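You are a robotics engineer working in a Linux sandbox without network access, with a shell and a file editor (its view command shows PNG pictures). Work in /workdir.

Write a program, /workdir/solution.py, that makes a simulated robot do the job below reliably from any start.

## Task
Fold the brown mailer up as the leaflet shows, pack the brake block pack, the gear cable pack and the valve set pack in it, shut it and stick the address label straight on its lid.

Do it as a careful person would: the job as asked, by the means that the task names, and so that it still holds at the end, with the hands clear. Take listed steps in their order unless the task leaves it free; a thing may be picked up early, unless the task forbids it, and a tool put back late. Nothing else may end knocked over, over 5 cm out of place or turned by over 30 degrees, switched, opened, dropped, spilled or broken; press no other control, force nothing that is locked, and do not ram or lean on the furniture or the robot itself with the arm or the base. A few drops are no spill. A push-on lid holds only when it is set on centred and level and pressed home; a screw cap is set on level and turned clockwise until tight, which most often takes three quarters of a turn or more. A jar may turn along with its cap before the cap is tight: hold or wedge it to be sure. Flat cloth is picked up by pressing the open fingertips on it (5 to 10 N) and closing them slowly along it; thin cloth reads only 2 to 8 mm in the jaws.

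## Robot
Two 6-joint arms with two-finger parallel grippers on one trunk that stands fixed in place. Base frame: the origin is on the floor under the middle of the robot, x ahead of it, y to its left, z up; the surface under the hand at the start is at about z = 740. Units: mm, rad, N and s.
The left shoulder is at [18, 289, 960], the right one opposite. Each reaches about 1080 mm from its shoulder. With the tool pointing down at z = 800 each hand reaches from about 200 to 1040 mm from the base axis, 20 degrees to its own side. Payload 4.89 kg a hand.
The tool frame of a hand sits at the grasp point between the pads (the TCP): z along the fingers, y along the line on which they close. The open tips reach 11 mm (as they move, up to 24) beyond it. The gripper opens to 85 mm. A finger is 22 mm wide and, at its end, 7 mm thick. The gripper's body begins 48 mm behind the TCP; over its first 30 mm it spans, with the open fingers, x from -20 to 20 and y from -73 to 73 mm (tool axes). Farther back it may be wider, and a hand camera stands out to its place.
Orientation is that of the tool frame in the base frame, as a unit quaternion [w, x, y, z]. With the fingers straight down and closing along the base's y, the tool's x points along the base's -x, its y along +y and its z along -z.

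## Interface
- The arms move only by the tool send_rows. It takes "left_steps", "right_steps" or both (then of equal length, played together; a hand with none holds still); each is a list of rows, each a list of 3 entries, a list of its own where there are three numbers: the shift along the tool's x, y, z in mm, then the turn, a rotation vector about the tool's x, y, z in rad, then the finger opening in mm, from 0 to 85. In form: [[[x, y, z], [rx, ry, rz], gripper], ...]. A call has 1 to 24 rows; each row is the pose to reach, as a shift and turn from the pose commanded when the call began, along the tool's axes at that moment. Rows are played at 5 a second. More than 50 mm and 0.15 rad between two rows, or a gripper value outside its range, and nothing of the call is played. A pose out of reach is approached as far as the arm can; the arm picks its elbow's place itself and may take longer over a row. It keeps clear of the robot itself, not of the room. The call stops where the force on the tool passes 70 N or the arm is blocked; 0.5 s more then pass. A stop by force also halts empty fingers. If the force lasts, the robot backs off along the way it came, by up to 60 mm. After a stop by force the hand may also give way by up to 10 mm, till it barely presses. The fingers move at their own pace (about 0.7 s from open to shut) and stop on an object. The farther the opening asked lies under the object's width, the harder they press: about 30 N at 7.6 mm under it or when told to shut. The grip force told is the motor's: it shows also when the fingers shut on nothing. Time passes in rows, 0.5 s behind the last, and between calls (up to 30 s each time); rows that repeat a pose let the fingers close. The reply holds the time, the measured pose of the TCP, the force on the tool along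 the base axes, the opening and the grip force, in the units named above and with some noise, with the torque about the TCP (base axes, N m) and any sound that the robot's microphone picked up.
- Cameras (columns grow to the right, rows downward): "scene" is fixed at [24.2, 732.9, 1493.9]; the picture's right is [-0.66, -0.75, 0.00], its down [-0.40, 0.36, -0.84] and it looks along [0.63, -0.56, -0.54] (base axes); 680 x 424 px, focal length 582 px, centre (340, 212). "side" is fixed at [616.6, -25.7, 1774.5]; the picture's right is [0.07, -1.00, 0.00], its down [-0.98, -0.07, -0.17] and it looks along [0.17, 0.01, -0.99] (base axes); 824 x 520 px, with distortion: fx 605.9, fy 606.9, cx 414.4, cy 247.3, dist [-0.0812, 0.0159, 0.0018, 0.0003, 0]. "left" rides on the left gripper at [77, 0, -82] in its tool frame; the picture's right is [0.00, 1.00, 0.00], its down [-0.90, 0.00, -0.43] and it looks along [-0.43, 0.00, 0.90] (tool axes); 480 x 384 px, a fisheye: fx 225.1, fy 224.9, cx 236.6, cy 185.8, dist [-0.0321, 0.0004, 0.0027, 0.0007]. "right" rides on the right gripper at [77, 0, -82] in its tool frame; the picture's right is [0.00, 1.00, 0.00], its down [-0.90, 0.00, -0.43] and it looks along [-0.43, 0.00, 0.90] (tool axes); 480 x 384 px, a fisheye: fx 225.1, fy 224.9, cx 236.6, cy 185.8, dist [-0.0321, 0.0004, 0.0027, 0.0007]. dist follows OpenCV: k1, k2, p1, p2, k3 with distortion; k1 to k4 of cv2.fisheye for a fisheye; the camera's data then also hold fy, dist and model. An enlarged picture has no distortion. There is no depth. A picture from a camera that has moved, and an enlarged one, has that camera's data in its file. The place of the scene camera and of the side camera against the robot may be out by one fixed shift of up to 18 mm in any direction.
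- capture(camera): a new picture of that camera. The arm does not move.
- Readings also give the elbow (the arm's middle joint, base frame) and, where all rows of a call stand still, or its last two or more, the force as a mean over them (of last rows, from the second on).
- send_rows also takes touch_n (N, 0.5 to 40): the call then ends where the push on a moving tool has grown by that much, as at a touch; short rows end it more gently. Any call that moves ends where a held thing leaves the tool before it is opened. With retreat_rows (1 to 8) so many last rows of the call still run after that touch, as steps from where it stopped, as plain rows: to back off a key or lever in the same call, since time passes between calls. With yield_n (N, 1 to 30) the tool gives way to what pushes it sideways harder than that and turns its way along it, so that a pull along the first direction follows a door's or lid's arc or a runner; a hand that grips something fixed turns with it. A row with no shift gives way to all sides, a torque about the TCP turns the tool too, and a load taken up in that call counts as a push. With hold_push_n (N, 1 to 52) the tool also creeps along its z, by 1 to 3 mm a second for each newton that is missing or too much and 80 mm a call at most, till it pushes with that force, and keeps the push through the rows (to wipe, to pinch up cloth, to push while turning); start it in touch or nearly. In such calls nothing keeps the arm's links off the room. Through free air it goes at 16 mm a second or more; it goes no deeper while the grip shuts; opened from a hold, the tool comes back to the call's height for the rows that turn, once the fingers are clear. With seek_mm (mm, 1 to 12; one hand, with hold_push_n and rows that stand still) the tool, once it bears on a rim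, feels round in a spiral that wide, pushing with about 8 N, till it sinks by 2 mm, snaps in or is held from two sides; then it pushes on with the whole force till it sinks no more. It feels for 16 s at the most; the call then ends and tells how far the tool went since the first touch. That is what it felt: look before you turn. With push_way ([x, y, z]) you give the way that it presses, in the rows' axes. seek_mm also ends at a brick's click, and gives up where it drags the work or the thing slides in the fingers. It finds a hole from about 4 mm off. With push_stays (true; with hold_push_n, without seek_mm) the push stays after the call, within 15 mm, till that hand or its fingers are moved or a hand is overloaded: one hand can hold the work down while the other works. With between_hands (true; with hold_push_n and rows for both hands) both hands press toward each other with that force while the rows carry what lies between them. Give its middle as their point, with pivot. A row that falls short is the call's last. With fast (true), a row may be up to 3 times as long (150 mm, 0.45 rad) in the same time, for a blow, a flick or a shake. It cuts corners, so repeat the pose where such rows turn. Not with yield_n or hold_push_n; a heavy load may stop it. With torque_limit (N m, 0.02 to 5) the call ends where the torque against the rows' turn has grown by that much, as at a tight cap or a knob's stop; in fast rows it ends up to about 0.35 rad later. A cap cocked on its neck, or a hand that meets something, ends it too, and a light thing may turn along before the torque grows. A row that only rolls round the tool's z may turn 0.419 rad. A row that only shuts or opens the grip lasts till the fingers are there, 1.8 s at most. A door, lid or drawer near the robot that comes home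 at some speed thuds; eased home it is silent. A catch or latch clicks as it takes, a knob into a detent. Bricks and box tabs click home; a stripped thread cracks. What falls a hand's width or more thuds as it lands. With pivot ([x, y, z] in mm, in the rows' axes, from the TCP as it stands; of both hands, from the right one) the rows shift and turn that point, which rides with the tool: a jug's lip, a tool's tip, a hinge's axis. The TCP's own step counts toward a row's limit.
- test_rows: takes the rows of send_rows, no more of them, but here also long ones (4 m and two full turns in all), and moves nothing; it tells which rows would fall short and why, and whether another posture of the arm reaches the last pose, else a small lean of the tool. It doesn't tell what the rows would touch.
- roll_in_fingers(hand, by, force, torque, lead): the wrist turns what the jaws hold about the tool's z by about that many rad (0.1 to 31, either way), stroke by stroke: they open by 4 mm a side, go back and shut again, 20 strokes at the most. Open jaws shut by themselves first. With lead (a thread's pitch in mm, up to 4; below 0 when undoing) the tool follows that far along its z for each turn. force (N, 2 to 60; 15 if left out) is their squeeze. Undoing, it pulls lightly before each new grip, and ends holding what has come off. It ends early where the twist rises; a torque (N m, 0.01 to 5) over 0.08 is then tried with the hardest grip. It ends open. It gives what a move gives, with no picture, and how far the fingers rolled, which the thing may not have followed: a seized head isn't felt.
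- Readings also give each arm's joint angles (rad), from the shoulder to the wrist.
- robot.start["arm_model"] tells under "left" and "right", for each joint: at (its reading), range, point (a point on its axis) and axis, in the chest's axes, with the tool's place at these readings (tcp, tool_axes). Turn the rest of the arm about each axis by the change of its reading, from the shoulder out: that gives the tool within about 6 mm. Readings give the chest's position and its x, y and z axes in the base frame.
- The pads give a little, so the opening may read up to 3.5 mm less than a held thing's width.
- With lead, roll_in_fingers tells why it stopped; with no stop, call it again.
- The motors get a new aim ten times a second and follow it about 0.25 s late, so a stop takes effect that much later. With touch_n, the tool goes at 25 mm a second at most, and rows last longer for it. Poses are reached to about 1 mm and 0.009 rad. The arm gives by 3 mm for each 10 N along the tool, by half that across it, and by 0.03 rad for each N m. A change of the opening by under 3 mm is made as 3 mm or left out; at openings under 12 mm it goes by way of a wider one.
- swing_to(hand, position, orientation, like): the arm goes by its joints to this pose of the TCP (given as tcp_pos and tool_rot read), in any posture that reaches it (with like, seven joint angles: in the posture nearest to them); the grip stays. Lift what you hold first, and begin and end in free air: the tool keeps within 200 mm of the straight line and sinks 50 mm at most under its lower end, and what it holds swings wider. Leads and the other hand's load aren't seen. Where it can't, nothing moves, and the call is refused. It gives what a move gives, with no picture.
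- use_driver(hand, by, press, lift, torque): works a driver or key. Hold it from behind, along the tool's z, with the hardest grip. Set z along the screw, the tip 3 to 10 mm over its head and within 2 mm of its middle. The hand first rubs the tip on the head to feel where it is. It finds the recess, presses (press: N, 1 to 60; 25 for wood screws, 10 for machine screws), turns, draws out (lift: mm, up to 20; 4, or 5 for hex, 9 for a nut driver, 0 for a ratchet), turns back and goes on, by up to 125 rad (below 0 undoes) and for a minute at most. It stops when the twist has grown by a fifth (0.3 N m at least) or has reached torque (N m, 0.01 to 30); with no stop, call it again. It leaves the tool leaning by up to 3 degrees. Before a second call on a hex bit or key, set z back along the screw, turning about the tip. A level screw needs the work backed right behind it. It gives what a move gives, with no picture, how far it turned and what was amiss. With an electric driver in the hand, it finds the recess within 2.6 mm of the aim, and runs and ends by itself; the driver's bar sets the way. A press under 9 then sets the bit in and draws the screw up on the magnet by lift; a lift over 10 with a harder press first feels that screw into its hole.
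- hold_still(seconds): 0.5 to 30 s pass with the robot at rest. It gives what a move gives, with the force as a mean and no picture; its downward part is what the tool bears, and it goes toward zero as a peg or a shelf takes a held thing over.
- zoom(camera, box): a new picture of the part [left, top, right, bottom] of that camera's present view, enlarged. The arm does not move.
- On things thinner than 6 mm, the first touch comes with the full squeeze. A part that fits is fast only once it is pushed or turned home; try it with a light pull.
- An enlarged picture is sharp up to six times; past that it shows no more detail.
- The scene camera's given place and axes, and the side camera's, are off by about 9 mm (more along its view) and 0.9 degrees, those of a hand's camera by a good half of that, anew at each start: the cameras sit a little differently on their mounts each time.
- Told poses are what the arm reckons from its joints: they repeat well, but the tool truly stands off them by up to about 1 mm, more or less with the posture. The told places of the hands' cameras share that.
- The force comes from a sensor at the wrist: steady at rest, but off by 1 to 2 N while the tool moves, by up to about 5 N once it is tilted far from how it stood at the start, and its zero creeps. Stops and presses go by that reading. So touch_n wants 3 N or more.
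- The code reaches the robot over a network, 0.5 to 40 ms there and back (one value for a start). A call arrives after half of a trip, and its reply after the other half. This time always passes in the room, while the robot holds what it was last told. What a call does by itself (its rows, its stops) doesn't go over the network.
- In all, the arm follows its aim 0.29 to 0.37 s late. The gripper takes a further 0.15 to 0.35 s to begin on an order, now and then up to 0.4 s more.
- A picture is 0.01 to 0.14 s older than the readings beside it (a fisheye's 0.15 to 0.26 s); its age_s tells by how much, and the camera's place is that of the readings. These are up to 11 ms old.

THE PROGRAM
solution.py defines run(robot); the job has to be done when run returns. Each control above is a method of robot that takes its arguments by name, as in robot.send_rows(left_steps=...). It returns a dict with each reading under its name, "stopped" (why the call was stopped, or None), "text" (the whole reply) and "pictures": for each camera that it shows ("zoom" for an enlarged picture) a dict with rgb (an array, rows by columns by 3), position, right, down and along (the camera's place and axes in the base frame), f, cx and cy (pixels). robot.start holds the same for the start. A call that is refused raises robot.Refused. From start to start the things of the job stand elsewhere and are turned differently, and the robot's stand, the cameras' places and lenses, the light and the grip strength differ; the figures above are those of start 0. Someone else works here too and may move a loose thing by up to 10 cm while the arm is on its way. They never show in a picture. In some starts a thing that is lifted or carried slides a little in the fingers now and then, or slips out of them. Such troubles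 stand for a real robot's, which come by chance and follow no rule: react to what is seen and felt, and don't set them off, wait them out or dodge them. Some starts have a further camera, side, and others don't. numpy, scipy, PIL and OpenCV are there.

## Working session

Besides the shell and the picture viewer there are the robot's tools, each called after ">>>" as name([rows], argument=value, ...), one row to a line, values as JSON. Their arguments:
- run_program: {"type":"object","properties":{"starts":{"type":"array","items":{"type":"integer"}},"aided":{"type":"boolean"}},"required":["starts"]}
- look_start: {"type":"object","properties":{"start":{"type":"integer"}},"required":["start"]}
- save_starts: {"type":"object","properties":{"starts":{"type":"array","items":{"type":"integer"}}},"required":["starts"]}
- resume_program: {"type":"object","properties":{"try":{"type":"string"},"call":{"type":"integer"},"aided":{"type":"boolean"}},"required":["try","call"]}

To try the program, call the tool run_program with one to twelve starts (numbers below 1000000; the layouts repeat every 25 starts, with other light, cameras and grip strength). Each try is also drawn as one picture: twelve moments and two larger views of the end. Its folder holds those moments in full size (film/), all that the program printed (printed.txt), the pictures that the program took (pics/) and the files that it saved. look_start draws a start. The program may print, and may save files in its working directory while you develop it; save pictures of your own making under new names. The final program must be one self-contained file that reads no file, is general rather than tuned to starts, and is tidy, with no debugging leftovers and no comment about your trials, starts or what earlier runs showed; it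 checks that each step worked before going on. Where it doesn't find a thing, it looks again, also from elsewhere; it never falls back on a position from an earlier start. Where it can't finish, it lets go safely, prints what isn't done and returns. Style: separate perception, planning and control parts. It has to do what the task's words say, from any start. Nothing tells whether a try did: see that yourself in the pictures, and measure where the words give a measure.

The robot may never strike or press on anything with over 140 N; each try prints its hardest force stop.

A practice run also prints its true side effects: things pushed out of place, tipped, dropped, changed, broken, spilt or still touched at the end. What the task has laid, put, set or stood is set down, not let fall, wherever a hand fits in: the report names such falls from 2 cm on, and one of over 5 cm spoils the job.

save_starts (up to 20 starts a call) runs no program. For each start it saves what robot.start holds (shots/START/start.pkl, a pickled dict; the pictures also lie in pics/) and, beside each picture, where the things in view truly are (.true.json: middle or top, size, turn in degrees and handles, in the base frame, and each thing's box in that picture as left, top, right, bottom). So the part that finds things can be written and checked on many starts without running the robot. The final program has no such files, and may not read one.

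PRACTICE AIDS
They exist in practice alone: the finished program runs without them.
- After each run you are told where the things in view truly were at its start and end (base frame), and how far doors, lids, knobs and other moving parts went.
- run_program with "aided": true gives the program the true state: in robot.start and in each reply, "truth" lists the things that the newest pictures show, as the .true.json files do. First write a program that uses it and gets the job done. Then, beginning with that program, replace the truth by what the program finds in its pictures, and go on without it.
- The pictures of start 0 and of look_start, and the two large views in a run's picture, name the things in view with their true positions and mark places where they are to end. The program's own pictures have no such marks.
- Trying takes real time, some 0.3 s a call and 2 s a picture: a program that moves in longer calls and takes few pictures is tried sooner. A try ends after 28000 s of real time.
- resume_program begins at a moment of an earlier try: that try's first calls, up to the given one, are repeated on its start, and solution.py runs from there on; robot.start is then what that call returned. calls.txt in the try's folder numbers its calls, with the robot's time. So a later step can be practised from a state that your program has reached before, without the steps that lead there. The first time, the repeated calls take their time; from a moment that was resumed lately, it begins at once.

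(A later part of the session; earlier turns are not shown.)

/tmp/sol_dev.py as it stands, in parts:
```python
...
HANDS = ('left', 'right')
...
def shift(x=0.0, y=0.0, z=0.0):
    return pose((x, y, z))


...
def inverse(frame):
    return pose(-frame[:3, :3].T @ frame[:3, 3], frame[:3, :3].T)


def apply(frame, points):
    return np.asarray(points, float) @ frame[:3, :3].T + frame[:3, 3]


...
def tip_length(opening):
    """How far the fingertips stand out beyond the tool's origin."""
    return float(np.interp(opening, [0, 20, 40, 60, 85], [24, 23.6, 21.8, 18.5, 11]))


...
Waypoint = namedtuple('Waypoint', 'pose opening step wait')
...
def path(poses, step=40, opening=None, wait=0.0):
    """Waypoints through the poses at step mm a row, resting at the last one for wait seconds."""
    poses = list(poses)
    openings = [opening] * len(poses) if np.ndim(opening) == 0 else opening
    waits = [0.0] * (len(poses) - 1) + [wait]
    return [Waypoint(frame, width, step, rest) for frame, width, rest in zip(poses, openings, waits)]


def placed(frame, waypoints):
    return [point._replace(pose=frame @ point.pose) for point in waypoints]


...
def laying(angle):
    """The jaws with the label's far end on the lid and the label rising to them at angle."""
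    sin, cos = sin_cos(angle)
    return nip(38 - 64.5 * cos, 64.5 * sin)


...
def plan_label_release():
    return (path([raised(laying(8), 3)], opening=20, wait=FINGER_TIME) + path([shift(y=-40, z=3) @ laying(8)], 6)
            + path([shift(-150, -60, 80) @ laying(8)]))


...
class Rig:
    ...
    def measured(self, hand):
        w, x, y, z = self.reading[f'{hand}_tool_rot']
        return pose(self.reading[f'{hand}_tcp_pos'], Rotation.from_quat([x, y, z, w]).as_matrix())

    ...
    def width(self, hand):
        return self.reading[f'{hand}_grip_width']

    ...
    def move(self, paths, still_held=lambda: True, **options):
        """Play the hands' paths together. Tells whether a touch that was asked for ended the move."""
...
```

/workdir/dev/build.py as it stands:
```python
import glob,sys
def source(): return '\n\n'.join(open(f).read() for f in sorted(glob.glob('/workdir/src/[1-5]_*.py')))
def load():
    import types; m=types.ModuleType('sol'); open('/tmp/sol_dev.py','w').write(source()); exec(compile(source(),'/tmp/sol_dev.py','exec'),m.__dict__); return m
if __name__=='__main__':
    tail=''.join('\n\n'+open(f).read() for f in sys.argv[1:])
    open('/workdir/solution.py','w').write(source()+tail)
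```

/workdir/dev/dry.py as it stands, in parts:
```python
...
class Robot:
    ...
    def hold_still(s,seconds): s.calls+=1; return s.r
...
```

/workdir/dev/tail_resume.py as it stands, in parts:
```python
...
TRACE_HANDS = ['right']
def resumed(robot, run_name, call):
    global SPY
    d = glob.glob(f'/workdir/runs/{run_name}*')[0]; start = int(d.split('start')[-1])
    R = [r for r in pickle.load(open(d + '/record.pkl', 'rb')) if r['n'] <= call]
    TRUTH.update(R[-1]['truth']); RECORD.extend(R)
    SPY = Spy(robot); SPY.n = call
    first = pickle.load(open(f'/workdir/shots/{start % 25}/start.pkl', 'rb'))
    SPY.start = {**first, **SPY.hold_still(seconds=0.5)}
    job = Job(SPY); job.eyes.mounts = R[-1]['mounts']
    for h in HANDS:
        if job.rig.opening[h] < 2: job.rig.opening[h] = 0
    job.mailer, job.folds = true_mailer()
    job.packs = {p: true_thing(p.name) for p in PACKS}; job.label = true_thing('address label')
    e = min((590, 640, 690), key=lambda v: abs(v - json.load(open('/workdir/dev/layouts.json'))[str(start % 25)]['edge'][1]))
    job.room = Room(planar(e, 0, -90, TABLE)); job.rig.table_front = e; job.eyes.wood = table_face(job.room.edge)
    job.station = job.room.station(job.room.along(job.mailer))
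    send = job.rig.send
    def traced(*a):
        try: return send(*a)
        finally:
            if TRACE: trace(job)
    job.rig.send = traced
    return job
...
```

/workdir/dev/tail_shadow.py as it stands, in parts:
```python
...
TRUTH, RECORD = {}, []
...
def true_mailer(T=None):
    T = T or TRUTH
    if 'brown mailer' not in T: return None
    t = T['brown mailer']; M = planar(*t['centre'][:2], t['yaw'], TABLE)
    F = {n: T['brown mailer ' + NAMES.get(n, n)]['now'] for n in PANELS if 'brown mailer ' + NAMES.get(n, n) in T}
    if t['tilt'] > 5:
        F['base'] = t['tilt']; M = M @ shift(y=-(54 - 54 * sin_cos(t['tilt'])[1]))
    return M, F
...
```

View /workdir/pics/t.png

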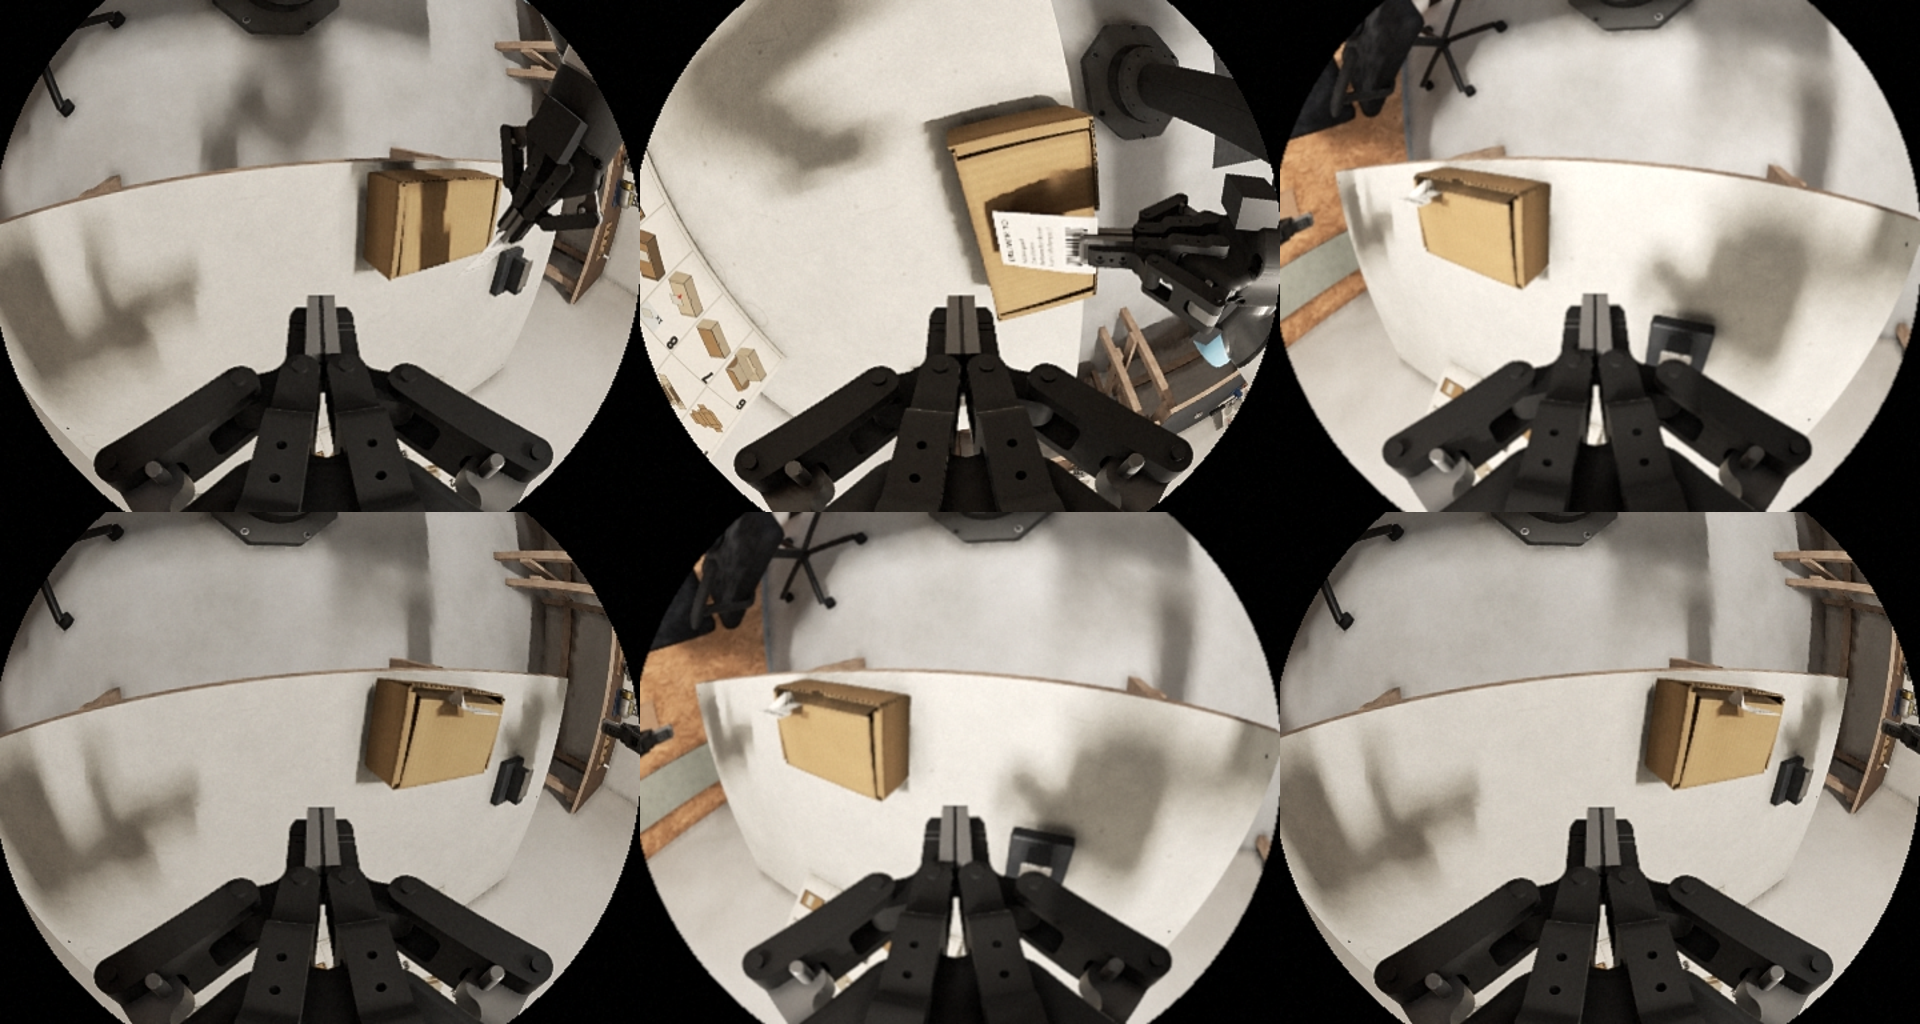

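```bash
cd /workdir && cat src/4_control.py; sed -n 1,80p src/3_planning.py
```

```text
# ======================================================================================
# Control: checked moves, touches and readings
# ======================================================================================

class Rig:
    """Moves the hands through waypoints in the base frame and keeps the latest readings."""

    ROW_TIME = 0.2
    ROW_TURN = 7.5
    ROWS_A_CALL = 24
    STIFFNESS = 2.5

    def __init__(self, robot):
        self.robot = robot
        self.reading = robot.start
        self.arms = {hand: Arm(robot.start, hand) for hand in HANDS}
        self.commanded = {hand: self.measured(hand) for hand in HANDS}
        self.aim = dict(self.commanded)
        self.opening = {hand: min(85.0, self.width(hand)) for hand in HANDS}
        self.table_front = 550.0
        self.heard = ''
        self.at_rest = True

    def note(self, reading):
        self.reading = reading
        self.heard += ''.join(re.findall(r'heard:(.*)', reading['text']))

    def measured(self, hand):
        w, x, y, z = self.reading[f'{hand}_tool_rot']
        return pose(self.reading[f'{hand}_tcp_pos'], Rotation.from_quat([x, y, z, w]).as_matrix())

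    def joints(self, hand):
        return np.array(self.reading[f'{hand}_joint angles'])[Arm.MOVING]

    def width(self, hand):
        return self.reading[f'{hand}_grip_width']

    def squeeze(self, hand):
        return self.reading[f'{hand}_finger_force']

    def lift_force(self, hand):
        return self.reading[f'{hand}_contact_force'][2]

    def balls(self):
        """Balls that cover both arms and hands as they stand."""
        parts = []
        for hand in HANDS:
            fingers = hand_balls(self.width(hand))
            parts += [self.arms[hand].balls(self.joints(hand)),
                      np.column_stack([apply(self.measured(hand), fingers[:, :3]), fingers[:, 3]])]
        return np.vstack(parts)

    def picture(self, camera):
        """A picture is a little old when it comes, so the arms first come to rest."""
        if not self.at_rest:
            self.note(self.robot.hold_still(seconds=0.5))
            self.at_rest = True
        return self.robot.capture(camera=camera)['pictures'][camera]

    def rows(self, start, opening, waypoints):
        """The poses and openings, one for each row, that lead through the waypoints."""
        rows = []
        for point in waypoints:
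            distance, angle = apart(start, point.pose)
            count = max(1, int(np.ceil(max(distance / point.step, angle / self.ROW_TURN) - 1e-6)))
            goal = opening if point.opening is None else point.opening
            rows += [(blend(start, point.pose, part), opening + part * (goal - opening))
                     for part in np.arange(1, count + 1) / count]
            rows += [rows[-1]] * round(point.wait / self.ROW_TIME)
            start, opening = point.pose, goal
        return rows

    def reaches(self, hand, target):
        joints = self.joints(hand)
        for part in np.linspace(0, 1, 7)[1:]:
            joints = self.arms[hand].solve(blend(self.aim[hand], target, part), joints)
            if joints is None:
                return False
        return joints[2] > 0.25

    def check(self, rows):
        """Refuse rows that are out of reach, or bring an arm to the table or to the other arm."""
        joints = {hand: self.joints(hand) for hand in HANDS}
        balls = {hand: self.arms[hand].balls(joints[hand]) for hand in HANDS}
        for index in range(len(rows['left']) - 1, -1, -2)[::-1]:
            for hand in HANDS:
                solved = self.arms[hand].solve(rows[hand][index][0], joints[hand])
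                if solved is None:
                    raise Trouble(f'a path is out of reach of the {hand} arm')
                if solved is not joints[hand]:
                    joints[hand], balls[hand] = solved, self.arms[hand].balls(solved)
                x, _, z, radius = balls[hand].T
                if (np.hypot(np.maximum(self.table_front - x, 0), np.maximum(z - TABLE, 0)) < radius + 5).any():
                    raise Trouble(f'a path would bring the {hand} arm to the table')
            left, right = balls['left'], balls['right']
            if (np.linalg.norm(left[:, None, :3] - right[:, :3], axis=2) < left[:, 3:] + right[:, 3]).any():
                raise Trouble('a path would bring the arms together')

    def move(self, paths, still_held=lambda: True, **options):
        """Play the hands' paths together. Tells whether a touch that was asked for ended the move."""
        rows = self.in_step({hand: self.rows(self.aim[hand], self.opening[hand], paths.get(hand, []))
                             for hand in HANDS})
        self.check(rows)
        self.at_rest, resumed = False, 0
        while rows['left']:
            stop, played = self.send({hand: rows[hand][:self.ROWS_A_CALL] for hand in HANDS}, paths, options)
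            rows = {hand: rows[hand][played:] for hand in HANDS}
            if not stop:
                continue
            if 'left the tool' in stop and resumed < 8 and still_held():
                # This stop also comes when a finger merely leaves the card.
                resumed += 1
                lead = {hand: self.rows(self.commanded[hand], rows[hand][0][1], path([rows[hand][0][0]], 20))
                        for hand in HANDS}
                rows = {hand: first + rows[hand][1:] for hand, first in self.in_step(lead).items()}
                continue
            self.aim.update({hand: self.commanded[hand] for hand in paths})
            if 'touch_n' in options and 'asked' in stop:
                return True
            self.aim = dict(self.commanded)
            raise Trouble(stop)
        return False

    def in_step(self, rows):
        """Both hands' rows at one length: a hand that is done stays where it is."""
        count = max(map(len, rows.values()))
        last = {hand: rows[hand][-1] if rows[hand] else (self.aim[hand], self.opening[hand]) for hand in HANDS}
        return {hand: rows[hand] + [last[hand]] * (count - len(rows[hand])) for hand in HANDS}

    def send(self, rows, moving, options):
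        """One call. Gives why it was stopped, if it was, and how many rows were completed."""
        steps = {}
        for hand in HANDS:
            here = self.commanded[hand]
            if hand in moving or not np.array_equal(here, rows[hand][0][0]):
                steps[f'{hand}_steps'] = [[apply(inverse(here), frame[:3, 3]).tolist(), twist(here, frame).tolist(),
                                           float(np.clip(opening, 0, 85))] for frame, opening in rows[hand]]
        self.note(self.robot.send_rows(**steps, **options))
        short = re.search(r'.*out of reach.*', self.reading['text'])
        stop, last = self.reading['stopped'] or (short and short.group()), len(rows['left'])
        row = re.search(r'row (\d+)', stop or '')
        last = min(int(row.group(1)), last) if row else last
        for hand in HANDS:
            self.aim[hand], self.opening[hand] = rows[hand][last - 1]
            self.commanded[hand] = self.measured(hand) if stop else self.aim[hand]
        return stop, last - 1 if stop else last

    def grip(self, hand, opening):
        self.move({hand: path([self.aim[hand]], opening=opening, wait=FINGER_TIME)})

    def feel(self, hand, target, force=4):
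        """Go slowly towards the target. Tells whether the hand touched something on its way."""
        return self.move({hand: path([target], 8)}, touch_n=force)

    def bear_down(self, hand, force, idle):
        """Press down with about this force; idle is what the sensor read before the touch."""
        for _ in range(4):
            missing = force - (self.lift_force(hand) - idle)
            if abs(missing) < 0.12 * force:
                return
            self.move({hand: path([raised(self.aim[hand], -missing / self.STIFFNESS)], 4, wait=0.2)})
        if abs(force - (self.lift_force(hand) - idle)) > 0.4 * force:
            raise Trouble(f'the {hand} hand finds nothing firm to press on')
# ======================================================================================
# Planning: hand paths in the frames of the things, and room on the table
# ======================================================================================
# Paths at the mailer are written for the right hand at the right side; mirrored() gives
# the left hand's. Card springs back, so each crease is bent past its mark and held there.

Waypoint = namedtuple('Waypoint', 'pose opening step wait')
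Hold = namedtuple('Hold', 'pose opening force', defaults=(0, 20))

SETTING_TIME = 3.0
FINGER_TIME = 0.8


def path(poses, step=40, opening=None, wait=0.0):
    """Waypoints through the poses at step mm a row, resting at the last one for wait seconds."""
    poses = list(poses)
    openings = [opening] * len(poses) if np.ndim(opening) == 0 else opening
    waits = [0.0] * (len(poses) - 1) + [wait]
    return [Waypoint(frame, width, step, rest) for frame, width, rest in zip(poses, openings, waits)]


def placed(frame, waypoints):
    return [point._replace(pose=frame @ point.pose) for point in waypoints]


def mirrored(frame):
    return np.diag([-1.0, 1, 1, 1]) @ frame @ np.diag([1.0, -1, 1, 1])


def for_hand(hand, frame):
    return frame if hand == 'right' else mirrored(frame)


def attitude(lean, towards, camera):
    """A hand leaning from upright towards one azimuth, with its camera at another."""
    (sin, cos), (y, x) = sin_cos(lean), sin_cos(towards)
    return axes((-sin * x, -sin * y, -cos), np.array([*sin_cos(camera)[::-1], 0]))


def tool(point, rotation, opening=0, offset=(0, 0, 0)):
    """The hand's pose with the middle of its fingertips, moved by offset, at the point."""
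    return pose(point - rotation @ np.add(offset, (0, 0, tip_length(opening))), rotation)


def fingertip(point, push, rotation):
    """The shut hand just touching, in the direction push, the plane through the point."""
    tip = np.vstack([finger_points(0, finger) for finger in (1, -1)]) - (0, 0, tip_length(0))
    reach = (tip[tip[:, 2] >= -12] @ rotation.T @ push).max()
    return tool(point - reach * push, rotation)


def against(folds, name, spot, rotation, opening=0, finger=0, offset=(0, 0, 0)):
    """The hand with a fingertip (0 for both) against a panel's outer face, at a spot of the flat mailer."""
    panel = panel_frames(folds)[name]
    hand = tool(apply(panel, (*spot, 0)), rotation, opening, np.add(offset, (0, finger * (opening / 2 + 3), 0)))
    points = np.vstack([finger_points(opening, side) for side in (1, -1) if side * finger >= 0])
    points = apply(inverse(panel) @ hand, points)
    depth = points[PANELS[name].slab.distance(points) <= 0, 2].max()
    return pose(-depth * panel[:3, 2]) @ hand


def drawn_back(frame, height):
    """The hand drawn back along its own axis until it is at least this high over the table."""
    return frame @ shift(z=min(0, (TABLE + height - frame[2, 3]) / min(frame[2, 2], -0.5)))


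def along_keys(keys, count):
    """Even steps from each row of numbers to the next."""
    return [row for a, b in zip(keys, keys[1:]) for row in np.linspace(a, b, count)]


# ---- Places to look from

HOME = tool((235, -35, 190), attitude(22, 0, -90))
LOOKOUTS = (tool((90, -40, 230), attitude(5, 0, -120)), tool((150, 30, 240), attitude(10, 0, -10)),
            tool((330, 40, 200), attitude(10, -90, -90)))
LABEL_VIEW = tool((0, -22, 91), attitude(20, -90, -90))
BOX_VIEW = tool((0, -10, 130), attitude(8, -90, -90))
LID_VIEW = tool((55, 65, 175), attitude(10, 0, -15))
```

```bash
cd /workdir && export OMP_NUM_THREADS=1; cat > dev/tail_label.py <<'E'
# ---- dev only: experiments on letting the label go
def label_state(job):
    M, F = true_mailer(); t = TRUTH['address label']; rig = job.rig
    T = inverse(M) @ rig.measured('left')
    return (f"{SPY.n} tip{np.round(apply(T, (0, 0, tip_length(rig.width('left'))))).astype(int).tolist()} w{rig.width('left'):.0f} "
            f"Fl{np.round(M[:3, :3].T @ rig.reading['left_contact_force'] - job.f0['left'], 1).tolist()} Fr{np.round(M[:3, :3].T @ rig.reading['right_contact_force'] - job.f0['right'], 1).tolist()} "
            f"lab{np.round(apply(inverse(M), t['centre']), 1).tolist()} t{t['tilt']:.0f} M{np.round(M[:2, 3], 1).tolist()}").replace(', ', ',')
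def at_thumb(robot, name, call):
    job = resumed(robot, name, call)
    L = [r for r in pickle.load(open(glob.glob(f'/workdir/runs/{name}*')[0] + '/log.pkl', 'rb')) if r['n'] == call][0]
    for h in HANDS: job.rig.aim[h] = job.rig.commanded[h] = L['hands'][h][1]
    M = true_mailer()[0]
    job.f0 = {h: M[:3, :3].T @ job.rig.reading[h + '_contact_force'] for h in HANDS}
    return job, job.rig.aim['left'] @ inverse(laying(8))
def stepwise(job, frame, waypoints, every=1):
    rows = job.rig.rows(job.rig.aim['left'], job.rig.opening['left'], placed(frame, waypoints))
    for i in range(0, len(rows), every):
        job.rig.move({'left': [Waypoint(f, o, 50, 0) for f, o in rows[i:i + every]]})
        print(label_state(job))
E
cat > /tmp/t.py <<'E'
def run(robot):
    job, frame = at_thumb(robot, '093_start109', 430)
    print(label_state(job)); print(TRUTH['address label'])
    stepwise(job, frame, plan_label_release()[:1], 9)
    SPY.zoom(camera='scene', box=[200,140,340,250])
    for y in (6, 12, 18, 24, 30, 36, 42, 50):
        stepwise(job, frame, path([shift(y=-y, z=3) @ laying(8)], 6))
        SPY.capture(camera='right')
E
python3 dev/build.py dev/tail_shadow.py dev/tail_resume.py dev/tail_label.py /tmp/t.py
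```

```text
(no output)
```

>>> resume_program(try="093_start109", call=430, aided=true)

```text
start 109: the program ran to its end; ended at 946 s after 20 calls; force stops 0; side effects: order label is still touched; order box lid is still touched; picture: runs/094_start109/film.png
truly, at the start (base frame, mm): brown mailer middle [823.0, -62.0, 741.0], turned 43.0 degrees; brake block pack middle [675.0, -411.0, 749.0], turned 109.0 degrees; brown mailer inside top [820.0, -59.0, 743.0], turned 43.0 degrees; gear cable pack middle [856.0, -453.0, 748.0], turned 120.0 degrees; valve set pack middle [779.0, -285.0, 748.0], turned 165.0 degrees; address label middle [783.0, 275.0, 800.0], turned -90.0 degrees; brown mailer tuck flap middle [657.0, 117.0, 741.0], turned to -0.0 degrees (shut 90.0, open 0.0); brown mailer lid middle [711.0, 59.0, 741.0], turned to -0.0 degrees (shut 90.0, open 0.0); brown mailer left lid wing middle [634.0, -11.0, 741.0], turned to 0.0 degrees (shut 90.0, open 0.0); brown mailer right lid wing middle [786.0, 130.0, 741.0], turned to 0.0 degrees (shut 90.0, open 0.0); label stand middle [815.0, 275.0, 770.0], turned -90.0 degrees; brown mailer back wall middle [766.0, -1.0, 741.0], turned to -0.0 degrees (shut 90.0, open 0.0); brown mailer left back ear middle [684.0, -79.0, 741.0], turned to 0.0 degrees (shut 90.0, open 0.0); brown mailer right back ear middle [851.0, 75.0, 741.0], turned to 0.0 degrees (shut 90.0, open 0.0); brown mailer left inner wall middle [685.0, -190.0, 741.0], turned to 0.0 degrees (shut 90.0, open 0.0); brown mailer left outer wall middle [733.0, -146.0, 741.0], turned to -0.0 degrees (shut 90.0, open 0.0)
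truly, at the end (base frame, mm): brown mailer middle [656.0, 0.0, 741.0], turned -89.0 degrees; brake block pack middle [662.0, 47.0, 752.0], turned -179.0 degrees; brown mailer inside top [660.0, 0.0, 743.0], turned -89.0 degrees; gear cable pack middle [663.0, -44.0, 751.0], turned -179.0 degrees; valve set pack middle [662.0, 4.0, 751.0], turned -180.0 degrees; address label middle [655.0, -17.0, 801.0], turned -89.0 degrees; brown mailer lid middle [656.0, 0.0, 798.0], turned to 91.5 degrees (shut 90.0, open 0.0); brown mailer back wall middle [709.0, 1.0, 771.0], turned to 91.0 degrees (shut 90.0, open 0.0); brown mailer front wall middle [602.0, 0.0, 771.0], turned to 89.4 degrees (shut 90.0, open 0.0); brown mailer tuck flap middle [605.0, 0.0, 770.0], turned to 88.0 degrees (shut 90.0, open 0.0); brown mailer right wall top middle [657.0, -90.0, 800.0], turned to 94.0 degrees (shut 90.0, open 0.0); brown mailer right lid wing middle [658.0, -82.0, 777.0], turned to 89.0 degrees (shut 90.0, open 0.0); brown mailer right inner wall middle [657.0, -86.0, 771.0], turned to 85.3 degrees (shut 90.0, open 0.0); brown mailer right back ear middle [686.0, -90.0, 769.0], turned to 89.5 degrees (shut 90.0, open 0.0); brown mailer right outer wall middle [657.0, -93.0, 771.0], turned to 89.6 degrees (shut 90.0, open 0.0); brown mailer right front ear middle [626.0, -90.0, 770.0], turned to 89.5 degrees (shut 90.0, open 0.0)
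truly, parts that move: brown mailer tuck flap turns from 90 (shut) to 0 (open) degrees: -0 at the start, -0.2 to 115.6 on the way, 88 at the end; brown mailer lid turns from 90 (shut) to 0 (open) degrees: -0 at the start, -2.5 to 91.5 on the way, 91.5 at the end; brown mailer left lid wing turns from 90 (shut) to 0 (open) degrees: 0 at the start, 0 to 159.2 on the way, 90.5 at the end; brown mailer right lid wing turns from 90 (shut) to 0 (open) degrees: 0 at the start, 0 to 155.7 on the way, 89 at the end; brown mailer back wall turns from 90 (shut) to 0 (open) degrees: -0 at the start, -0 to 147.2 on the way, 91 at the end; brown mailer left back ear turns from 90 (shut) to 0 (open) degrees: 0 at the start, -21.3 to 149.4 on the way, 89.5 at the end; brown mailer right back ear turns from 90 (shut) to 0 (open) degrees: 0 at the start, -21.3 to 149.2 on the way, 89.5 at the end; brown mailer left inner wall turns from 90 (shut) to 0 (open) degrees: 0 at the start, 0 to 100.4 on the way, 86.7 at the end
431 tip[18,-26,69] w0 Fl[0.0,0.0,0.0] Fr[0.0,0.0,0.0] lab[17.0,0.0,67.0] t4 M[656.0,0.0]
{'name': 'address label', 'centre': [656.0, -17.0, 807.0], 'size': [50.0, 76.0, 0.0], 'yaw': -89.0, 'tilt': 4, 'foot_top_z': [800.0, 815.0], 'n': 431}
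432 tip[18,-26,73] w20 Fl[0.8,-0.1,4.9] Fr[0.2,0.0,-0.1] lab[17.0,-1.0,65.0] t8 M[656.0,0.0]
434 tip[19,-31,73] w20 Fl[-1.2,2.0,4.7] Fr[0.3,-0.2,-0.1] lab[17.0,-1.0,65.0] t7 M[656.0,0.0]
436 tip[19,-38,73] w20 Fl[0.0,2.0,4.2] Fr[0.0,0.0,-0.2] lab[17.0,-1.0,61.0] t2 M[656.0,0.0]
438 tip[19,-44,72] w21 Fl[0.8,0.8,4.6] Fr[0.1,0.3,-0.4] lab[17.0,-1.0,61.0] t2 M[656.0,0.0]
440 tip[18,-51,72] w20 Fl[-0.5,-2.1,3.4] Fr[-0.0,0.3,-0.9] lab[17.0,-1.3,61.0] t0 M[656.0,0.0]
442 tip[18,-56,72] w20 Fl[-0.2,-0.5,2.1] Fr[-0.2,0.5,-0.5] lab[17.0,-1.3,61.0] t0 M[656.0,0.0]
444 tip[18,-63,71] w20 Fl[0.0,-0.9,2.0] Fr[-0.2,0.8,-0.8] lab[17.0,-1.3,61.0] t0 M[656.0,0.0]
446 tip[18,-69,72] w20 Fl[0.4,-0.4,2.3] Fr[-0.2,0.7,-1.0] lab[17.0,-1.3,61.0] t0 M[656.0,0.0]
448 tip[19,-72,72] w20 Fl[0.1,-0.3,2.6] Fr[-0.1,0.7,-0.7] lab[17.0,-1.3,61.0] t0 M[656.0,0.0]
449 tip[18,-76,71] w20 Fl[1.0,-0.8,1.6] Fr[-0.0,0.5,-0.6] lab[17.0,-1.3,61.0] t0 M[656.0,0.0]
```

```bash
cd /workdir && export OMP_NUM_THREADS=1; python3 - <<'E'
s=open('dev/tail_resume.py').read()
s=s.replace("def resumed(robot, run_name, call):","def resumed(robot, run_name, call, still=True):").replace("SPY.start = {**first, **SPY.hold_still(seconds=0.5)}","SPY.start = {**first, **(SPY.hold_still(seconds=0.5) if still else robot.start)}")
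open('dev/tail_resume.py','w').write(s)
s=open('dev/tail_label.py').read()
s=s.replace("def at_thumb(robot, name, call):\n    job = resumed(robot, name, call)","def at_thumb(robot, name, call, still=True):\n    job = resumed(robot, name, call, still)")
open('dev/tail_label.py','w').write(s)
E
cat > /tmp/t.py <<'E'
def run(robot):
    job, frame = at_thumb(robot, '093_start109', 430, False)
    print(label_state(job))
    job.rig.move({'left': placed(frame, plan_label_release())})
    print(label_state(job), TRUTH['address label']); print(job.rig.reading['text'][:1500])
    SPY.capture(camera='right'); SPY.capture(camera='left')
E
python3 dev/build.py dev/tail_shadow.py dev/tail_resume.py dev/tail_label.py /tmp/t.py
```

```text
(no output)
```

>>> resume_program(try="093_start109", call=430, aided=true)

```text
start 109: the program ran to its end; ended at 939 s after 3 calls; force stops 0; side effects: order label is still touched; order box lid is still touched; picture: runs/095_start109/film.png
truly, at the start (base frame, mm): brown mailer middle [823.0, -62.0, 741.0], turned 43.0 degrees; brake block pack middle [675.0, -411.0, 749.0], turned 109.0 degrees; brown mailer inside top [820.0, -59.0, 743.0], turned 43.0 degrees; gear cable pack middle [856.0, -453.0, 748.0], turned 120.0 degrees; valve set pack middle [779.0, -285.0, 748.0], turned 165.0 degrees; address label middle [783.0, 275.0, 800.0], turned -90.0 degrees; brown mailer tuck flap middle [657.0, 117.0, 741.0], turned to -0.0 degrees (shut 90.0, open 0.0); brown mailer lid middle [711.0, 59.0, 741.0], turned to -0.0 degrees (shut 90.0, open 0.0); brown mailer left lid wing middle [634.0, -11.0, 741.0], turned to 0.0 degrees (shut 90.0, open 0.0); brown mailer right lid wing middle [786.0, 130.0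, 741.0], turned to 0.0 degrees (shut 90.0, open 0.0); label stand middle [815.0, 275.0, 770.0], turned -90.0 degrees; brown mailer back wall middle [766.0, -1.0, 741.0], turned to -0.0 degrees (shut 90.0, open 0.0); brown mailer left back ear middle [684.0, -79.0, 741.0], turned to 0.0 degrees (shut 90.0, open 0.0); brown mailer right back ear middle [851.0, 75.0, 741.0], turned to 0.0 degrees (shut 90.0, open 0.0); brown mailer left inner wall middle [685.0, -190.0, 741.0], turned to 0.0 degrees (shut 90.0, open 0.0); brown mailer left outer wall middle [733.0, -146.0, 741.0], turned to -0.0 degrees (shut 90.0, open 0.0)
truly, at the end (base frame, mm): address label middle [653.0, -17.0, 801.0], turned -90.0 degrees; brown mailer lid middle [654.0, 0.0, 798.0], turned to 91.5 degrees (shut 90.0, open 0.0); brown mailer back wall middle [707.0, 0.0, 771.0], turned to 91.0 degrees (shut 90.0, open 0.0); brown mailer right wall top middle [654.0, -90.0, 800.0], turned to 94.0 degrees (shut 90.0, open 0.0); brown mailer right lid wing middle [655.0, -82.0, 777.0], turned to 89.0 degrees (shut 90.0, open 0.0); brown mailer right inner wall middle [654.0, -86.0, 771.0], turned to 85.3 degrees (shut 90.0, open 0.0); brown mailer right outer wall middle [654.0, -93.0, 771.0], turned to 89.6 degrees (shut 90.0, open 0.0); brown mailer tuck flap middle [602.0, 1.0, 770.0], turned to 88.0 degrees (shut 90.0, open 0.0); brown mailer front wall middle [599.0, 1.0, 771.0], turned to 89.3 degrees (shut 90.0, open 0.0); brown mailer right front ear middle [623.0, -90.0, 770.0], turned to 89.5 degrees (shut 90.0, open 0.0); brown mailer left lid wing middle [655.0, 82.0, 777.0], turned to 90.5 degrees (shut 90.0, open 0.0); brown mailer left wall top middle [654.0, 91.0, 800.0], turned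 to 92.6 degrees (shut 90.0, open 0.0); brown mailer left inner wall middle [654.0, 87.0, 771.0], turned to 86.7 degrees (shut 90.0, open 0.0); brown mailer left outer wall middle [654.0, 94.0, 771.0], turned to 89.5 degrees (shut 90.0, open 0.0); brown mailer left front ear middle [623.0, 91.0, 770.0], turned to 89.5 degrees (shut 90.0, open 0.0); label stand middle [815.0, 275.0, 770.0], turned -90.0 degrees
truly, parts that move: brown mailer tuck flap turns from 90 (shut) to 0 (open) degrees: -0 at the start, -0 to 88.3 on the way, 88 at the end; brown mailer lid turns from 90 (shut) to 0 (open) degrees: -0 at the start, -0 to 91.5 on the way, 91.5 at the end; brown mailer left lid wing turns from 90 (shut) to 0 (open) degrees: 0 at the start, 0 to 90.5 on the way, 90.5 at the end; brown mailer right lid wing turns from 90 (shut) to 0 (open) degrees: 0 at the start, 0 to 89 on the way, 89 at the end; brown mailer back wall turns from 90 (shut) to 0 (open) degrees: -0 at the start, -0 to 91.1 on the way, 91 at the end; brown mailer left back ear turns from 90 (shut) to 0 (open) degrees: 0 at the start, 0 to 0 on the way, 0 at the end; brown mailer right back ear turns from 90 (shut) to 0 (open) degrees: 0 at the start, 0 to 0 on the way, 0 at the end; brown mailer left inner wall turns from 90 (shut) to 0 (open) degrees: 0 at the start, 0 to 86.7 on the way, 86.7 at the end
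430 tip[18,-26,69] w0 Fl[0.0,0.0,0.0] Fr[0.0,0.0,0.0] lab[17.0,0.0,67.0] t4 M[656.0,0.0]
431 tip[-130,-90,148] w20 Fl[0.8,0.2,0.9] Fr[2.6,-0.8,0.8] lab[17.0,-1.0,61.0] t3 M[654.0,0.0] {'name': 'address label', 'centre': [653.0, -17.0, 801.0], 'size': [50.0, 76.0, 0.0], 'yaw': -90.0, 'tilt': 3, 'foot_top_z': [798.0, 803.0], 'n': 431}
time_s: 939.3
left_tcp_pos: [543.1, 130.0, 898.6]
left_tool_rot: [0.367, 0.594, 0.61, 0.374]
left_contact_force: [-2.5, -2.5, -2.7]
left_ft_torque: [0.16, -0.62, 0.35]
left_grip_width: 20.0
left_finger_force: 0.0
left_joint angles: [0.49, 0.621, 0.0, 2.321, 3.988, 2.026, -1.319]
left_elbow: [275.0, 297.0, 1305.1]
right_tcp_pos: [681.7, -23.8, 825.3]
right_tool_rot: [0.011, -0.006, 0.991, 0.132]
right_contact_force: [-1.0, -2.2, 6.7]
right_ft_torque: [0.06, 0.12, 0.02]
right_grip_width: 0.0
right_finger_force: 19.5
right_joint angles: [0.302, 0.703, 0.0, 1.511, 2.318, 1.325, 0.302]
right_elbow: [320.0, -331.1, 1284.1]
left joints allow a turn about the tool's z of: [1.745, -4.363]
chest position: [-0.2, -0.0, 960.1]
chest axes: [[1.0, 0.0001, 0.0002], [-0.0001, 1.0, 0.0], [-0.0002, 0.0, 1.0]]
```

```bash
cd /workdir && export OMP_NUM_THREADS=1; cat > /tmp/t.py <<'E'
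def run(robot):
    job, frame = at_thumb(robot, '093_start109', 430, False)
    print(label_state(job))
    job.rig.move({'left': placed(frame, plan_label_release()[:1])})
    print(label_state(job))
    job.rig.move({'left': placed(frame, plan_label_release()[1:2])})
    print(label_state(job))
E
python3 dev/build.py dev/tail_shadow.py dev/tail_resume.py dev/tail_label.py /tmp/t.py; sed -n '/^def hand_gap/,/^def /p;/^def finger_points/,/^def /p;/^def hand_balls/,/^def /p' src/1_geometry.py; cat dev/dry.py | head -70
```

```text
def finger_points(opening, finger):
    """Points along the edges of one finger (+1 or -1 along the tool's y), in the tool's frame."""
    pad = [(x, y, z) for x in (-11, 11) for y in (0, 7) for z in (0, -37.5)]
    link = [(x, y, z) for x in (-7.5, 7.5) for y, z in ((6, -6.5), (11, -6.5), (13, -12), (13, -42))]
    points = np.vstack([np.linspace(a, b, 24) for part in (pad, link) for a, b in combinations(part, 2)])
    return (points + (0, opening / 2, tip_length(opening))) * (1, finger, 1)


def hand_balls(opening):
def hand_balls(opening):
    """Balls (x, y, z, radius) that cover a hand, in the tool's frame."""
    half, tip = opening / 2, tip_length(opening)
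    finger = [(half + 5, tip - depth, 13) for depth in (6, 18, 30)]
    finger += [(half + 9, tip - 46, 20), (half + 24, tip - 48, 18), (half / 2 + 38, tip / 2 - 50, 18),
               (half / 4 + 55, -65 - half / 2, 19), (half / 2 + 10, -52, 24), (26, -82, 29)]
    balls = [(0, sign * y, z, radius) for y, z, radius in finger for sign in (1, -1)]
    balls += [(0, 0, z, 44) for z in (-120, -150, -180)] + [(-40, 0, -105, 30), (84, 0, -102, 28)]
    return np.array(balls, float)


class Arm:
    """The kinematics of one arm, from the model that the robot tells."""

    MOVING = [0, 1, 3, 4, 5, 6]

    def __init__(self, start, hand):
        model = start['arm_model'][hand]
        chest = pose(start['chest position'], np.array(start['chest axes']).T)
        self.zero = np.array(model['at'])[self.MOVING]
        self.limits = np.array(model['range'])[self.MOVING]
        self.points = apply(chest, np.array(model['point'])[self.MOVING])
        self.axes = np.array([unit(chest[:3, :3] @ model['axis'][joint]) for joint in self.MOVING])
        tool_axes = np.array(model['tool_axes'])
        self.tool = chest @ pose(model['tcp'], axes(tool_axes[2], tool_axes[0]))

    def chain(self, joints):
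        """The joints' points and axes, and the tool's pose."""
        frame, points, directions = np.eye(4), [], []
        for point, axis, angle in zip(self.points, self.axes, np.degrees(joints - self.zero)):
            frame = frame @ turn(axis, angle, point)
            points.append(apply(frame, point))
            directions.append(frame[:3, :3] @ axis)
        return np.array(points), np.array(directions), frame @ self.tool

    def solve(self, target, joints):
        """The joint angles near the given ones that put the tool at the target, or None."""
        for _ in range(40):
            points, directions, tool = self.chain(joints)
            error = np.concatenate([(target[:3, 3] - tool[:3, 3]) / 300, tool[:3, :3] @ twist(tool, target)])
            if np.abs(error).max() < 1e-3:
                within = (joints > self.limits[:, 0] + 0.03) & (joints < self.limits[:, 1] - 0.03)
                return joints if within.all() else None
            jacobian = np.vstack([np.cross(directions, tool[:3, 3] - points).T / 300, directions.T])
            step = jacobian.T @ np.linalg.solve(jacobian @ jacobian.T + 1e-4 * np.eye(6), error)
            joints = joints + step * min(1, 0.3 / np.abs(step).max())
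        return None

    def balls(self, joints):
        """Balls (x, y, z, radius) that cover the arm down to the hand."""
        points, directions, tool = self.chain(joints)
        _, shoulder, elbow, wrist_1, wrist_2, wrist_3 = points
        across = directions[2] * np.sign((wrist_2 - wrist_1) @ directions[2])
        onward = unit(wrist_3 - wrist_2)
        links = ((shoulder, elbow + 130 * across, 60), (elbow + 150 * across, elbow - 25 * across, 62),
                 (elbow, wrist_1, 46), (wrist_1 - 35 * across, wrist_2 + 10 * across, 46),
                 (wrist_2 - 25 * onward, wrist_3 + 10 * onward, 46),
                 (wrist_3 - 25 * tool[:3, 2], apply(tool, (0, 0, -200)), 46))
        return np.vstack([np.linspace((*a, radius), (*b, radius), 10) for a, b, radius in links])
"""Kinematic dry run with scripted eyes: reach, hand-hand, hand-thing clearances."""
import sys,json,time,pickle,inspect; sys.path.insert(0,'/workdir/dev')
import build,numpy as np,model; S=build.load()
from scipy.spatial import cKDTree
from scipy.spatial.transform import Rotation as Rot
L=json.load(open('/workdir/dev/layouts.json'))
class Robot:
    class Refused(Exception): pass
    def __init__(s,i):
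        s.start=pickle.load(open(f'/workdir/shots/{i}/start.pkl','rb')); s.r=dict(s.start); s.r['text']='heard: click'
        s.arm={h:S.Arm(s.start,h) for h in S.HANDS}; s.q={h:np.array(s.start[h+'_joint angles'])[S.Arm.MOVING] for h in S.HANDS}
        s.T={h:S.Rig(s).measured(h) for h in S.HANDS}; s.w={h:85 for h in S.HANDS}; s.log=[]; s.calls=0; s.rows=0
    def hold_still(s,seconds): s.calls+=1; return s.r
    def send_rows(s,**k):
        s.calls+=1; T0=dict(s.T); n=len(k.get('left_steps') or k['right_steps']); s.rows+=n+2.5; assert n<=24
        tag='/'.join([f.function for f in inspect.stack(0)[3:] if f.filename.startswith('/tmp/sol') and f.function not in('run','play','action','<lambda>','work')][:2])
        for j in range(n):
            sp={}
            for h in S.HANDS:
                sp[h]=0
                if h+'_steps' in k:
                    p,r,w=k[h+'_steps'][j]; T=T0[h]@S.pose(p,Rot.from_rotvec(r).as_matrix()); d,a=S.apart(s.T[h],T); assert d<=50 and a<=8.59,(d,a,tag)
                    s.T[h],s.w[h],sp[h]=T,w,d; q=s.arm[h].solve(T,s.q[h]); assert q is not None,tag; s.q[h]=q
            s.log.append([tag,dict(s.T),dict(s.w),sp,s.job.mailer,dict(s.job.folds),None,{p:f for p,f in s.job.packs.items() if p is not s.job.carried},dict(s.q)])
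        s.r=dict(s.r)
        for h in S.HANDS:
            x,y,z,w=Rot.from_matrix(s.T[h][:3,:3]).as_quat(); s.r[h+'_tool_rot']=[w,x,y,z]; s.r[h+'_tcp_pos']=s.T[h][:3,3]
            s.r[h+'_joint angles']=np.insert(s.q[h],2,0); s.r[h+'_grip_width']=s.w[h]
        return s.r
def dry(i,full=True):
    l=L[str(i)]; e=min((590,640,690),key=lambda v:abs(v-l['edge'][1])); P=lambda v,z=740:S.planar(v[0],v[1],v[3],z)
    rb=Robot(i); job=rb.job=S.Job(rb); g=job.rig; lab=P(l['address label'],800); npic=[0]
    def who(): return [f.function for f in inspect.stack(0)[2:4]][0]
    def feel(h,T,force=4):
        w=who(); p=S.apply(T,(0,0,24))
        if w=='feel_edge':
            a=g.aim[h]
            if p[0]-a[0,3]>50: g.move({h:S.path([S.shift(x=e-11-a[0,3])@a],8)}); return True
            if p[0]>e-11: return True
        hit=w in('hold','shove'); g.move({h:S.path([S.raised(T,5*hit)],8)}); return hit
    ck=g.check
    def check(rows):
        try: ck(rows)
        except S.Trouble as x:
            h='left' if 'left' in str(x) else 'right'; q=g.joints(h)
            for n,(T,w) in enumerate(rows[h]):
                q2=g.arms[h].solve(T,q)
                if q2 is None: break
                q=q2
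            print('   ',x,[f.function for f in inspect.stack(0)[2:6]],n,len(rows[h]),S.apply(S.inverse(job.mailer)@T,(0,0,24)).round(),T[:3,3].round(),np.round(q,2).tolist()); raise
    g.check=check
    g.feel=feel; g.bear_down=lambda *a:None; job.holds=lambda p:True; job.is_in=lambda p:True
    g.width=lambda h:3 if who()=='slide' else g.opening[h]
    def shots(c=S.HANDS): npic[0]+=len(c); return []
    job.shots=shots; E=job.eyes; E.shot=lambda *a:None
    E.flat_mailer=lambda s:P(l['brown mailer']); E.calibrate=lambda s,m:m; E.label_on_stand=lambda s,a=None:lab; E.stands=lambda s:[lab@S.STAND_FOOT[0]]; E.label_near=lambda s,f,*a:f
    E.pack=lambda s,p,*a:job.packs.get(p,P(l[p.name]))
    def mailer(s,near,G,loose):
        for r in rb.log:
            if r[6] is None and len(G)>1: r[6]=G[0]
        return near,G[0]
    E.mailer=mailer; t=time.time(); out=''
    for n,f in job.steps():
        try: f()
        except S.Trouble as x: out=f'FAILED {n}: {x}'; break
    sh=sum(r[0].startswith('shove') for r in rb.log)
    print(i,out,'calls',rb.calls,'time',round(rb.rows*.2),'pics',npic[0],'shove rows',sh,'y',job.station[1,3].round() if job.station is not None else '',round(time.time()-t))
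    W={}
    def note(k,v,lim):
        if v<lim: W[k]=min(W.get(k,99),round(float(v)))
```

>>> resume_program(try="093_start109", call=430, aided=true)

```text
start 109: the program ran to its end; ended at 939 s after 2 calls; force stops 0; side effects: order label is still touched; order box lid is still touched; picture: runs/096_start109/film.png
truly, at the start (base frame, mm): brown mailer middle [823.0, -62.0, 741.0], turned 43.0 degrees; brake block pack middle [675.0, -411.0, 749.0], turned 109.0 degrees; brown mailer inside top [820.0, -59.0, 743.0], turned 43.0 degrees; gear cable pack middle [856.0, -453.0, 748.0], turned 120.0 degrees; valve set pack middle [779.0, -285.0, 748.0], turned 165.0 degrees; address label middle [783.0, 275.0, 800.0], turned -90.0 degrees; brown mailer tuck flap middle [657.0, 117.0, 741.0], turned to -0.0 degrees (shut 90.0, open 0.0); brown mailer lid middle [711.0, 59.0, 741.0], turned to -0.0 degrees (shut 90.0, open 0.0); brown mailer left lid wing middle [634.0, -11.0, 741.0], turned to 0.0 degrees (shut 90.0, open 0.0); brown mailer right lid wing middle [786.0, 130.0, 741.0], turned to 0.0 degrees (shut 90.0, open 0.0); label stand middle [815.0, 275.0, 770.0], turned -90.0 degrees; brown mailer back wall middle [766.0, -1.0, 741.0], turned to -0.0 degrees (shut 90.0, open 0.0); brown mailer left back ear middle [684.0, -79.0, 741.0], turned to 0.0 degrees (shut 90.0, open 0.0); brown mailer right back ear middle [851.0, 75.0, 741.0], turned to 0.0 degrees (shut 90.0, open 0.0); brown mailer left inner wall middle [685.0, -190.0, 741.0], turned to 0.0 degrees (shut 90.0, open 0.0); brown mailer left outer wall middle [733.0, -146.0, 741.0], turned to -0.0 degrees (shut 90.0, open 0.0)
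truly, at the end (base frame, mm): brown mailer middle [655.0, 0.0, 741.0], turned -90.0 degrees; address label middle [654.0, -17.0, 801.0], turned -89.0 degrees; brown mailer lid middle [655.0, 0.0, 798.0], turned to 91.4 degrees (shut 90.0, open 0.0); brown mailer front wall middle [601.0, 0.0, 771.0], turned to 89.3 degrees (shut 90.0, open 0.0); brown mailer back wall middle [708.0, 1.0, 771.0], turned to 91.1 degrees (shut 90.0, open 0.0); brown mailer tuck flap middle [604.0, 0.0, 770.0], turned to 88.2 degrees (shut 90.0, open 0.0); brown mailer right wall top middle [655.0, -90.0, 800.0], turned to 94.0 degrees (shut 90.0, open 0.0); brown mailer right lid wing middle [656.0, -82.0, 777.0], turned to 89.0 degrees (shut 90.0, open 0.0); brown mailer right inner wall middle [655.0, -86.0, 771.0], turned to 85.3 degrees (shut 90.0, open 0.0); brown mailer right outer wall middle [655.0, -93.0, 771.0], turned to 89.6 degrees (shut 90.0, open 0.0); brown mailer right front ear middle [625.0, -90.0, 770.0], turned to 89.5 degrees (shut 90.0, open 0.0); brown mailer left lid wing middle [656.0, 82.0, 777.0], turned to 90.5 degrees (shut 90.0, open 0.0); brown mailer left wall top middle [655.0, 91.0, 800.0], turned to 92.6 degrees (shut 90.0, open 0.0); brown mailer left inner wall middle [655.0, 87.0, 771.0], turned to 86.7 degrees (shut 90.0, open 0.0); brown mailer left outer wall middle [655.0, 94.0, 771.0], turned to 89.5 degrees (shut 90.0, open 0.0); brown mailer left front ear middle [624.0, 90.0, 770.0], turned to 89.5 degrees (shut 90.0, open 0.0)
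truly, parts that move: brown mailer tuck flap turns from 90 (shut) to 0 (open) degrees: -0 at the start, -0 to 88.3 on the way, 88.2 at the end; brown mailer lid turns from 90 (shut) to 0 (open) degrees: -0 at the start, -0 to 91.4 on the way, 91.4 at the end; brown mailer left lid wing turns from 90 (shut) to 0 (open) degrees: 0 at the start, 0 to 90.5 on the way, 90.5 at the end; brown mailer right lid wing turns from 90 (shut) to 0 (open) degrees: 0 at the start, 0 to 89 on the way, 89 at the end; brown mailer back wall turns from 90 (shut) to 0 (open) degrees: -0 at the start, -0 to 91.2 on the way, 91.1 at the end; brown mailer left back ear turns from 90 (shut) to 0 (open) degrees: 0 at the start, 0 to 0 on the way, 0 at the end; brown mailer right back ear turns from 90 (shut) to 0 (open) degrees: 0 at the start, 0 to 0 on the way, 0 at the end; brown mailer left inner wall turns from 90 (shut) to 0 (open) degrees: 0 at the start, 0 to 86.7 on the way, 86.7 at the end
430 tip[18,-26,69] w0 Fl[0.0,0.0,0.0] Fr[0.0,0.0,0.0] lab[17.0,0.0,67.0] t4 M[656.0,0.0]
431 tip[18,-25,73] w20 Fl[0.4,0.3,4.2] Fr[0.8,-1.1,0.6] lab[17.0,0.0,65.0] t3 M[655.0,0.0]
432 tip[20,-65,71] w20 Fl[0.9,-0.7,2.2] Fr[1.0,-0.3,0.7] lab[17.0,-1.0,61.0] t3 M[655.0,0.0]
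```

```bash
cd /workdir && export OMP_NUM_THREADS=1; cp -r src dev/src_w12a; sed -n 70,120p dev/dry.py; python3 dev/build.py; python3 dev/dry.py 9 2>&1 | tail -30
```

```text
        if v<lim: W[k]=min(W.get(k,99),round(float(v)))
    arms=[model.Arm(rb.start,h) for h in S.HANDS]
    for n,(tag,T,w,sp,M,A,B,packs,q) in enumerate(rb.log):
        if max(sp.values())<.5 or M is None: continue
        if np.linalg.norm(T['left'][:3,3]-T['right'][:3,3])<380 and n%2: note(tag+':arms',model.arms_gap(arms,[q[h] for h in S.HANDS],[w[h] for h in S.HANDS]),10)
        for h in S.HANDS:
            if sp[h]<.5: continue
            C,N=model.cloud(w[h]); C=S.apply(T[h],C[::3]); N=N[::3]
            if C[:,2].min()>965: continue
            def gap(solids,K=C):
                o=99
                for F,sl in solids:
                    Q=S.apply(S.inverse(F),K); dz=np.abs(Q[:,2]-sl.thickness/2)-sl.thickness/2
                    k=(dz<15)&(Q[:,:2]>sl.corners.min(0)-15).all(1)&(Q[:,:2]<sl.corners.max(0)+15).all(1)
                    if k.any(): o=min(o,np.hypot(np.maximum(sl.distance(Q[k]),0),np.maximum(dz[k],0)).min())
                return o
            k=(C[:,0]>e)&(N!='pad')&(N!='finger')
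            if k.any(): note(f'{tag}:{h[0]}:table',C[k,2].min()-740,8)
            if 'label' not in tag: note(f'{tag}:{h[0]}:stand',gap([(lab@S.STAND_FOOT[0],S.STAND_FOOT[1]),(lab@S.shift(y=12,z=-60),S.block(50,100,60))]),12)
            near=sorted(packs,key=lambda p:S.apart(packs[p],T[h])[0])[1 if tag.split('/')[0] in('pick','shove','feel','grip') or 'pick' in tag or 'shove' in tag else 0:]
            note(f'{tag}:{h[0]}:pack',gap([(packs[p],p.slab) for p in near]),6)
            if sp[h]>21 and 'drag' not in tag and (full or any(x in tag for x in('put_in','pick','shove','label','slide','feel_edge'))):
                v=max(gap(S.mailer_solids(M,F)) for F in(A,B or A))
                if v<4: note(f'{tag}:{h[0]}:mailer@{np.round(S.apply(S.inverse(M)@T[h],(0,0,24))).astype(int).tolist() if full else ""}',v,4)
    if W: print('   ',W)
if __name__=='__main__':
    for a in sys.argv[1:]: dry(int(a.rstrip('f')),a.endswith('f'))
9  calls 202 time 655 pics 82 shove rows 0 y 0.0 8
    {'close/attempt:arms': 9, 'stick_label:arms': 6}
```

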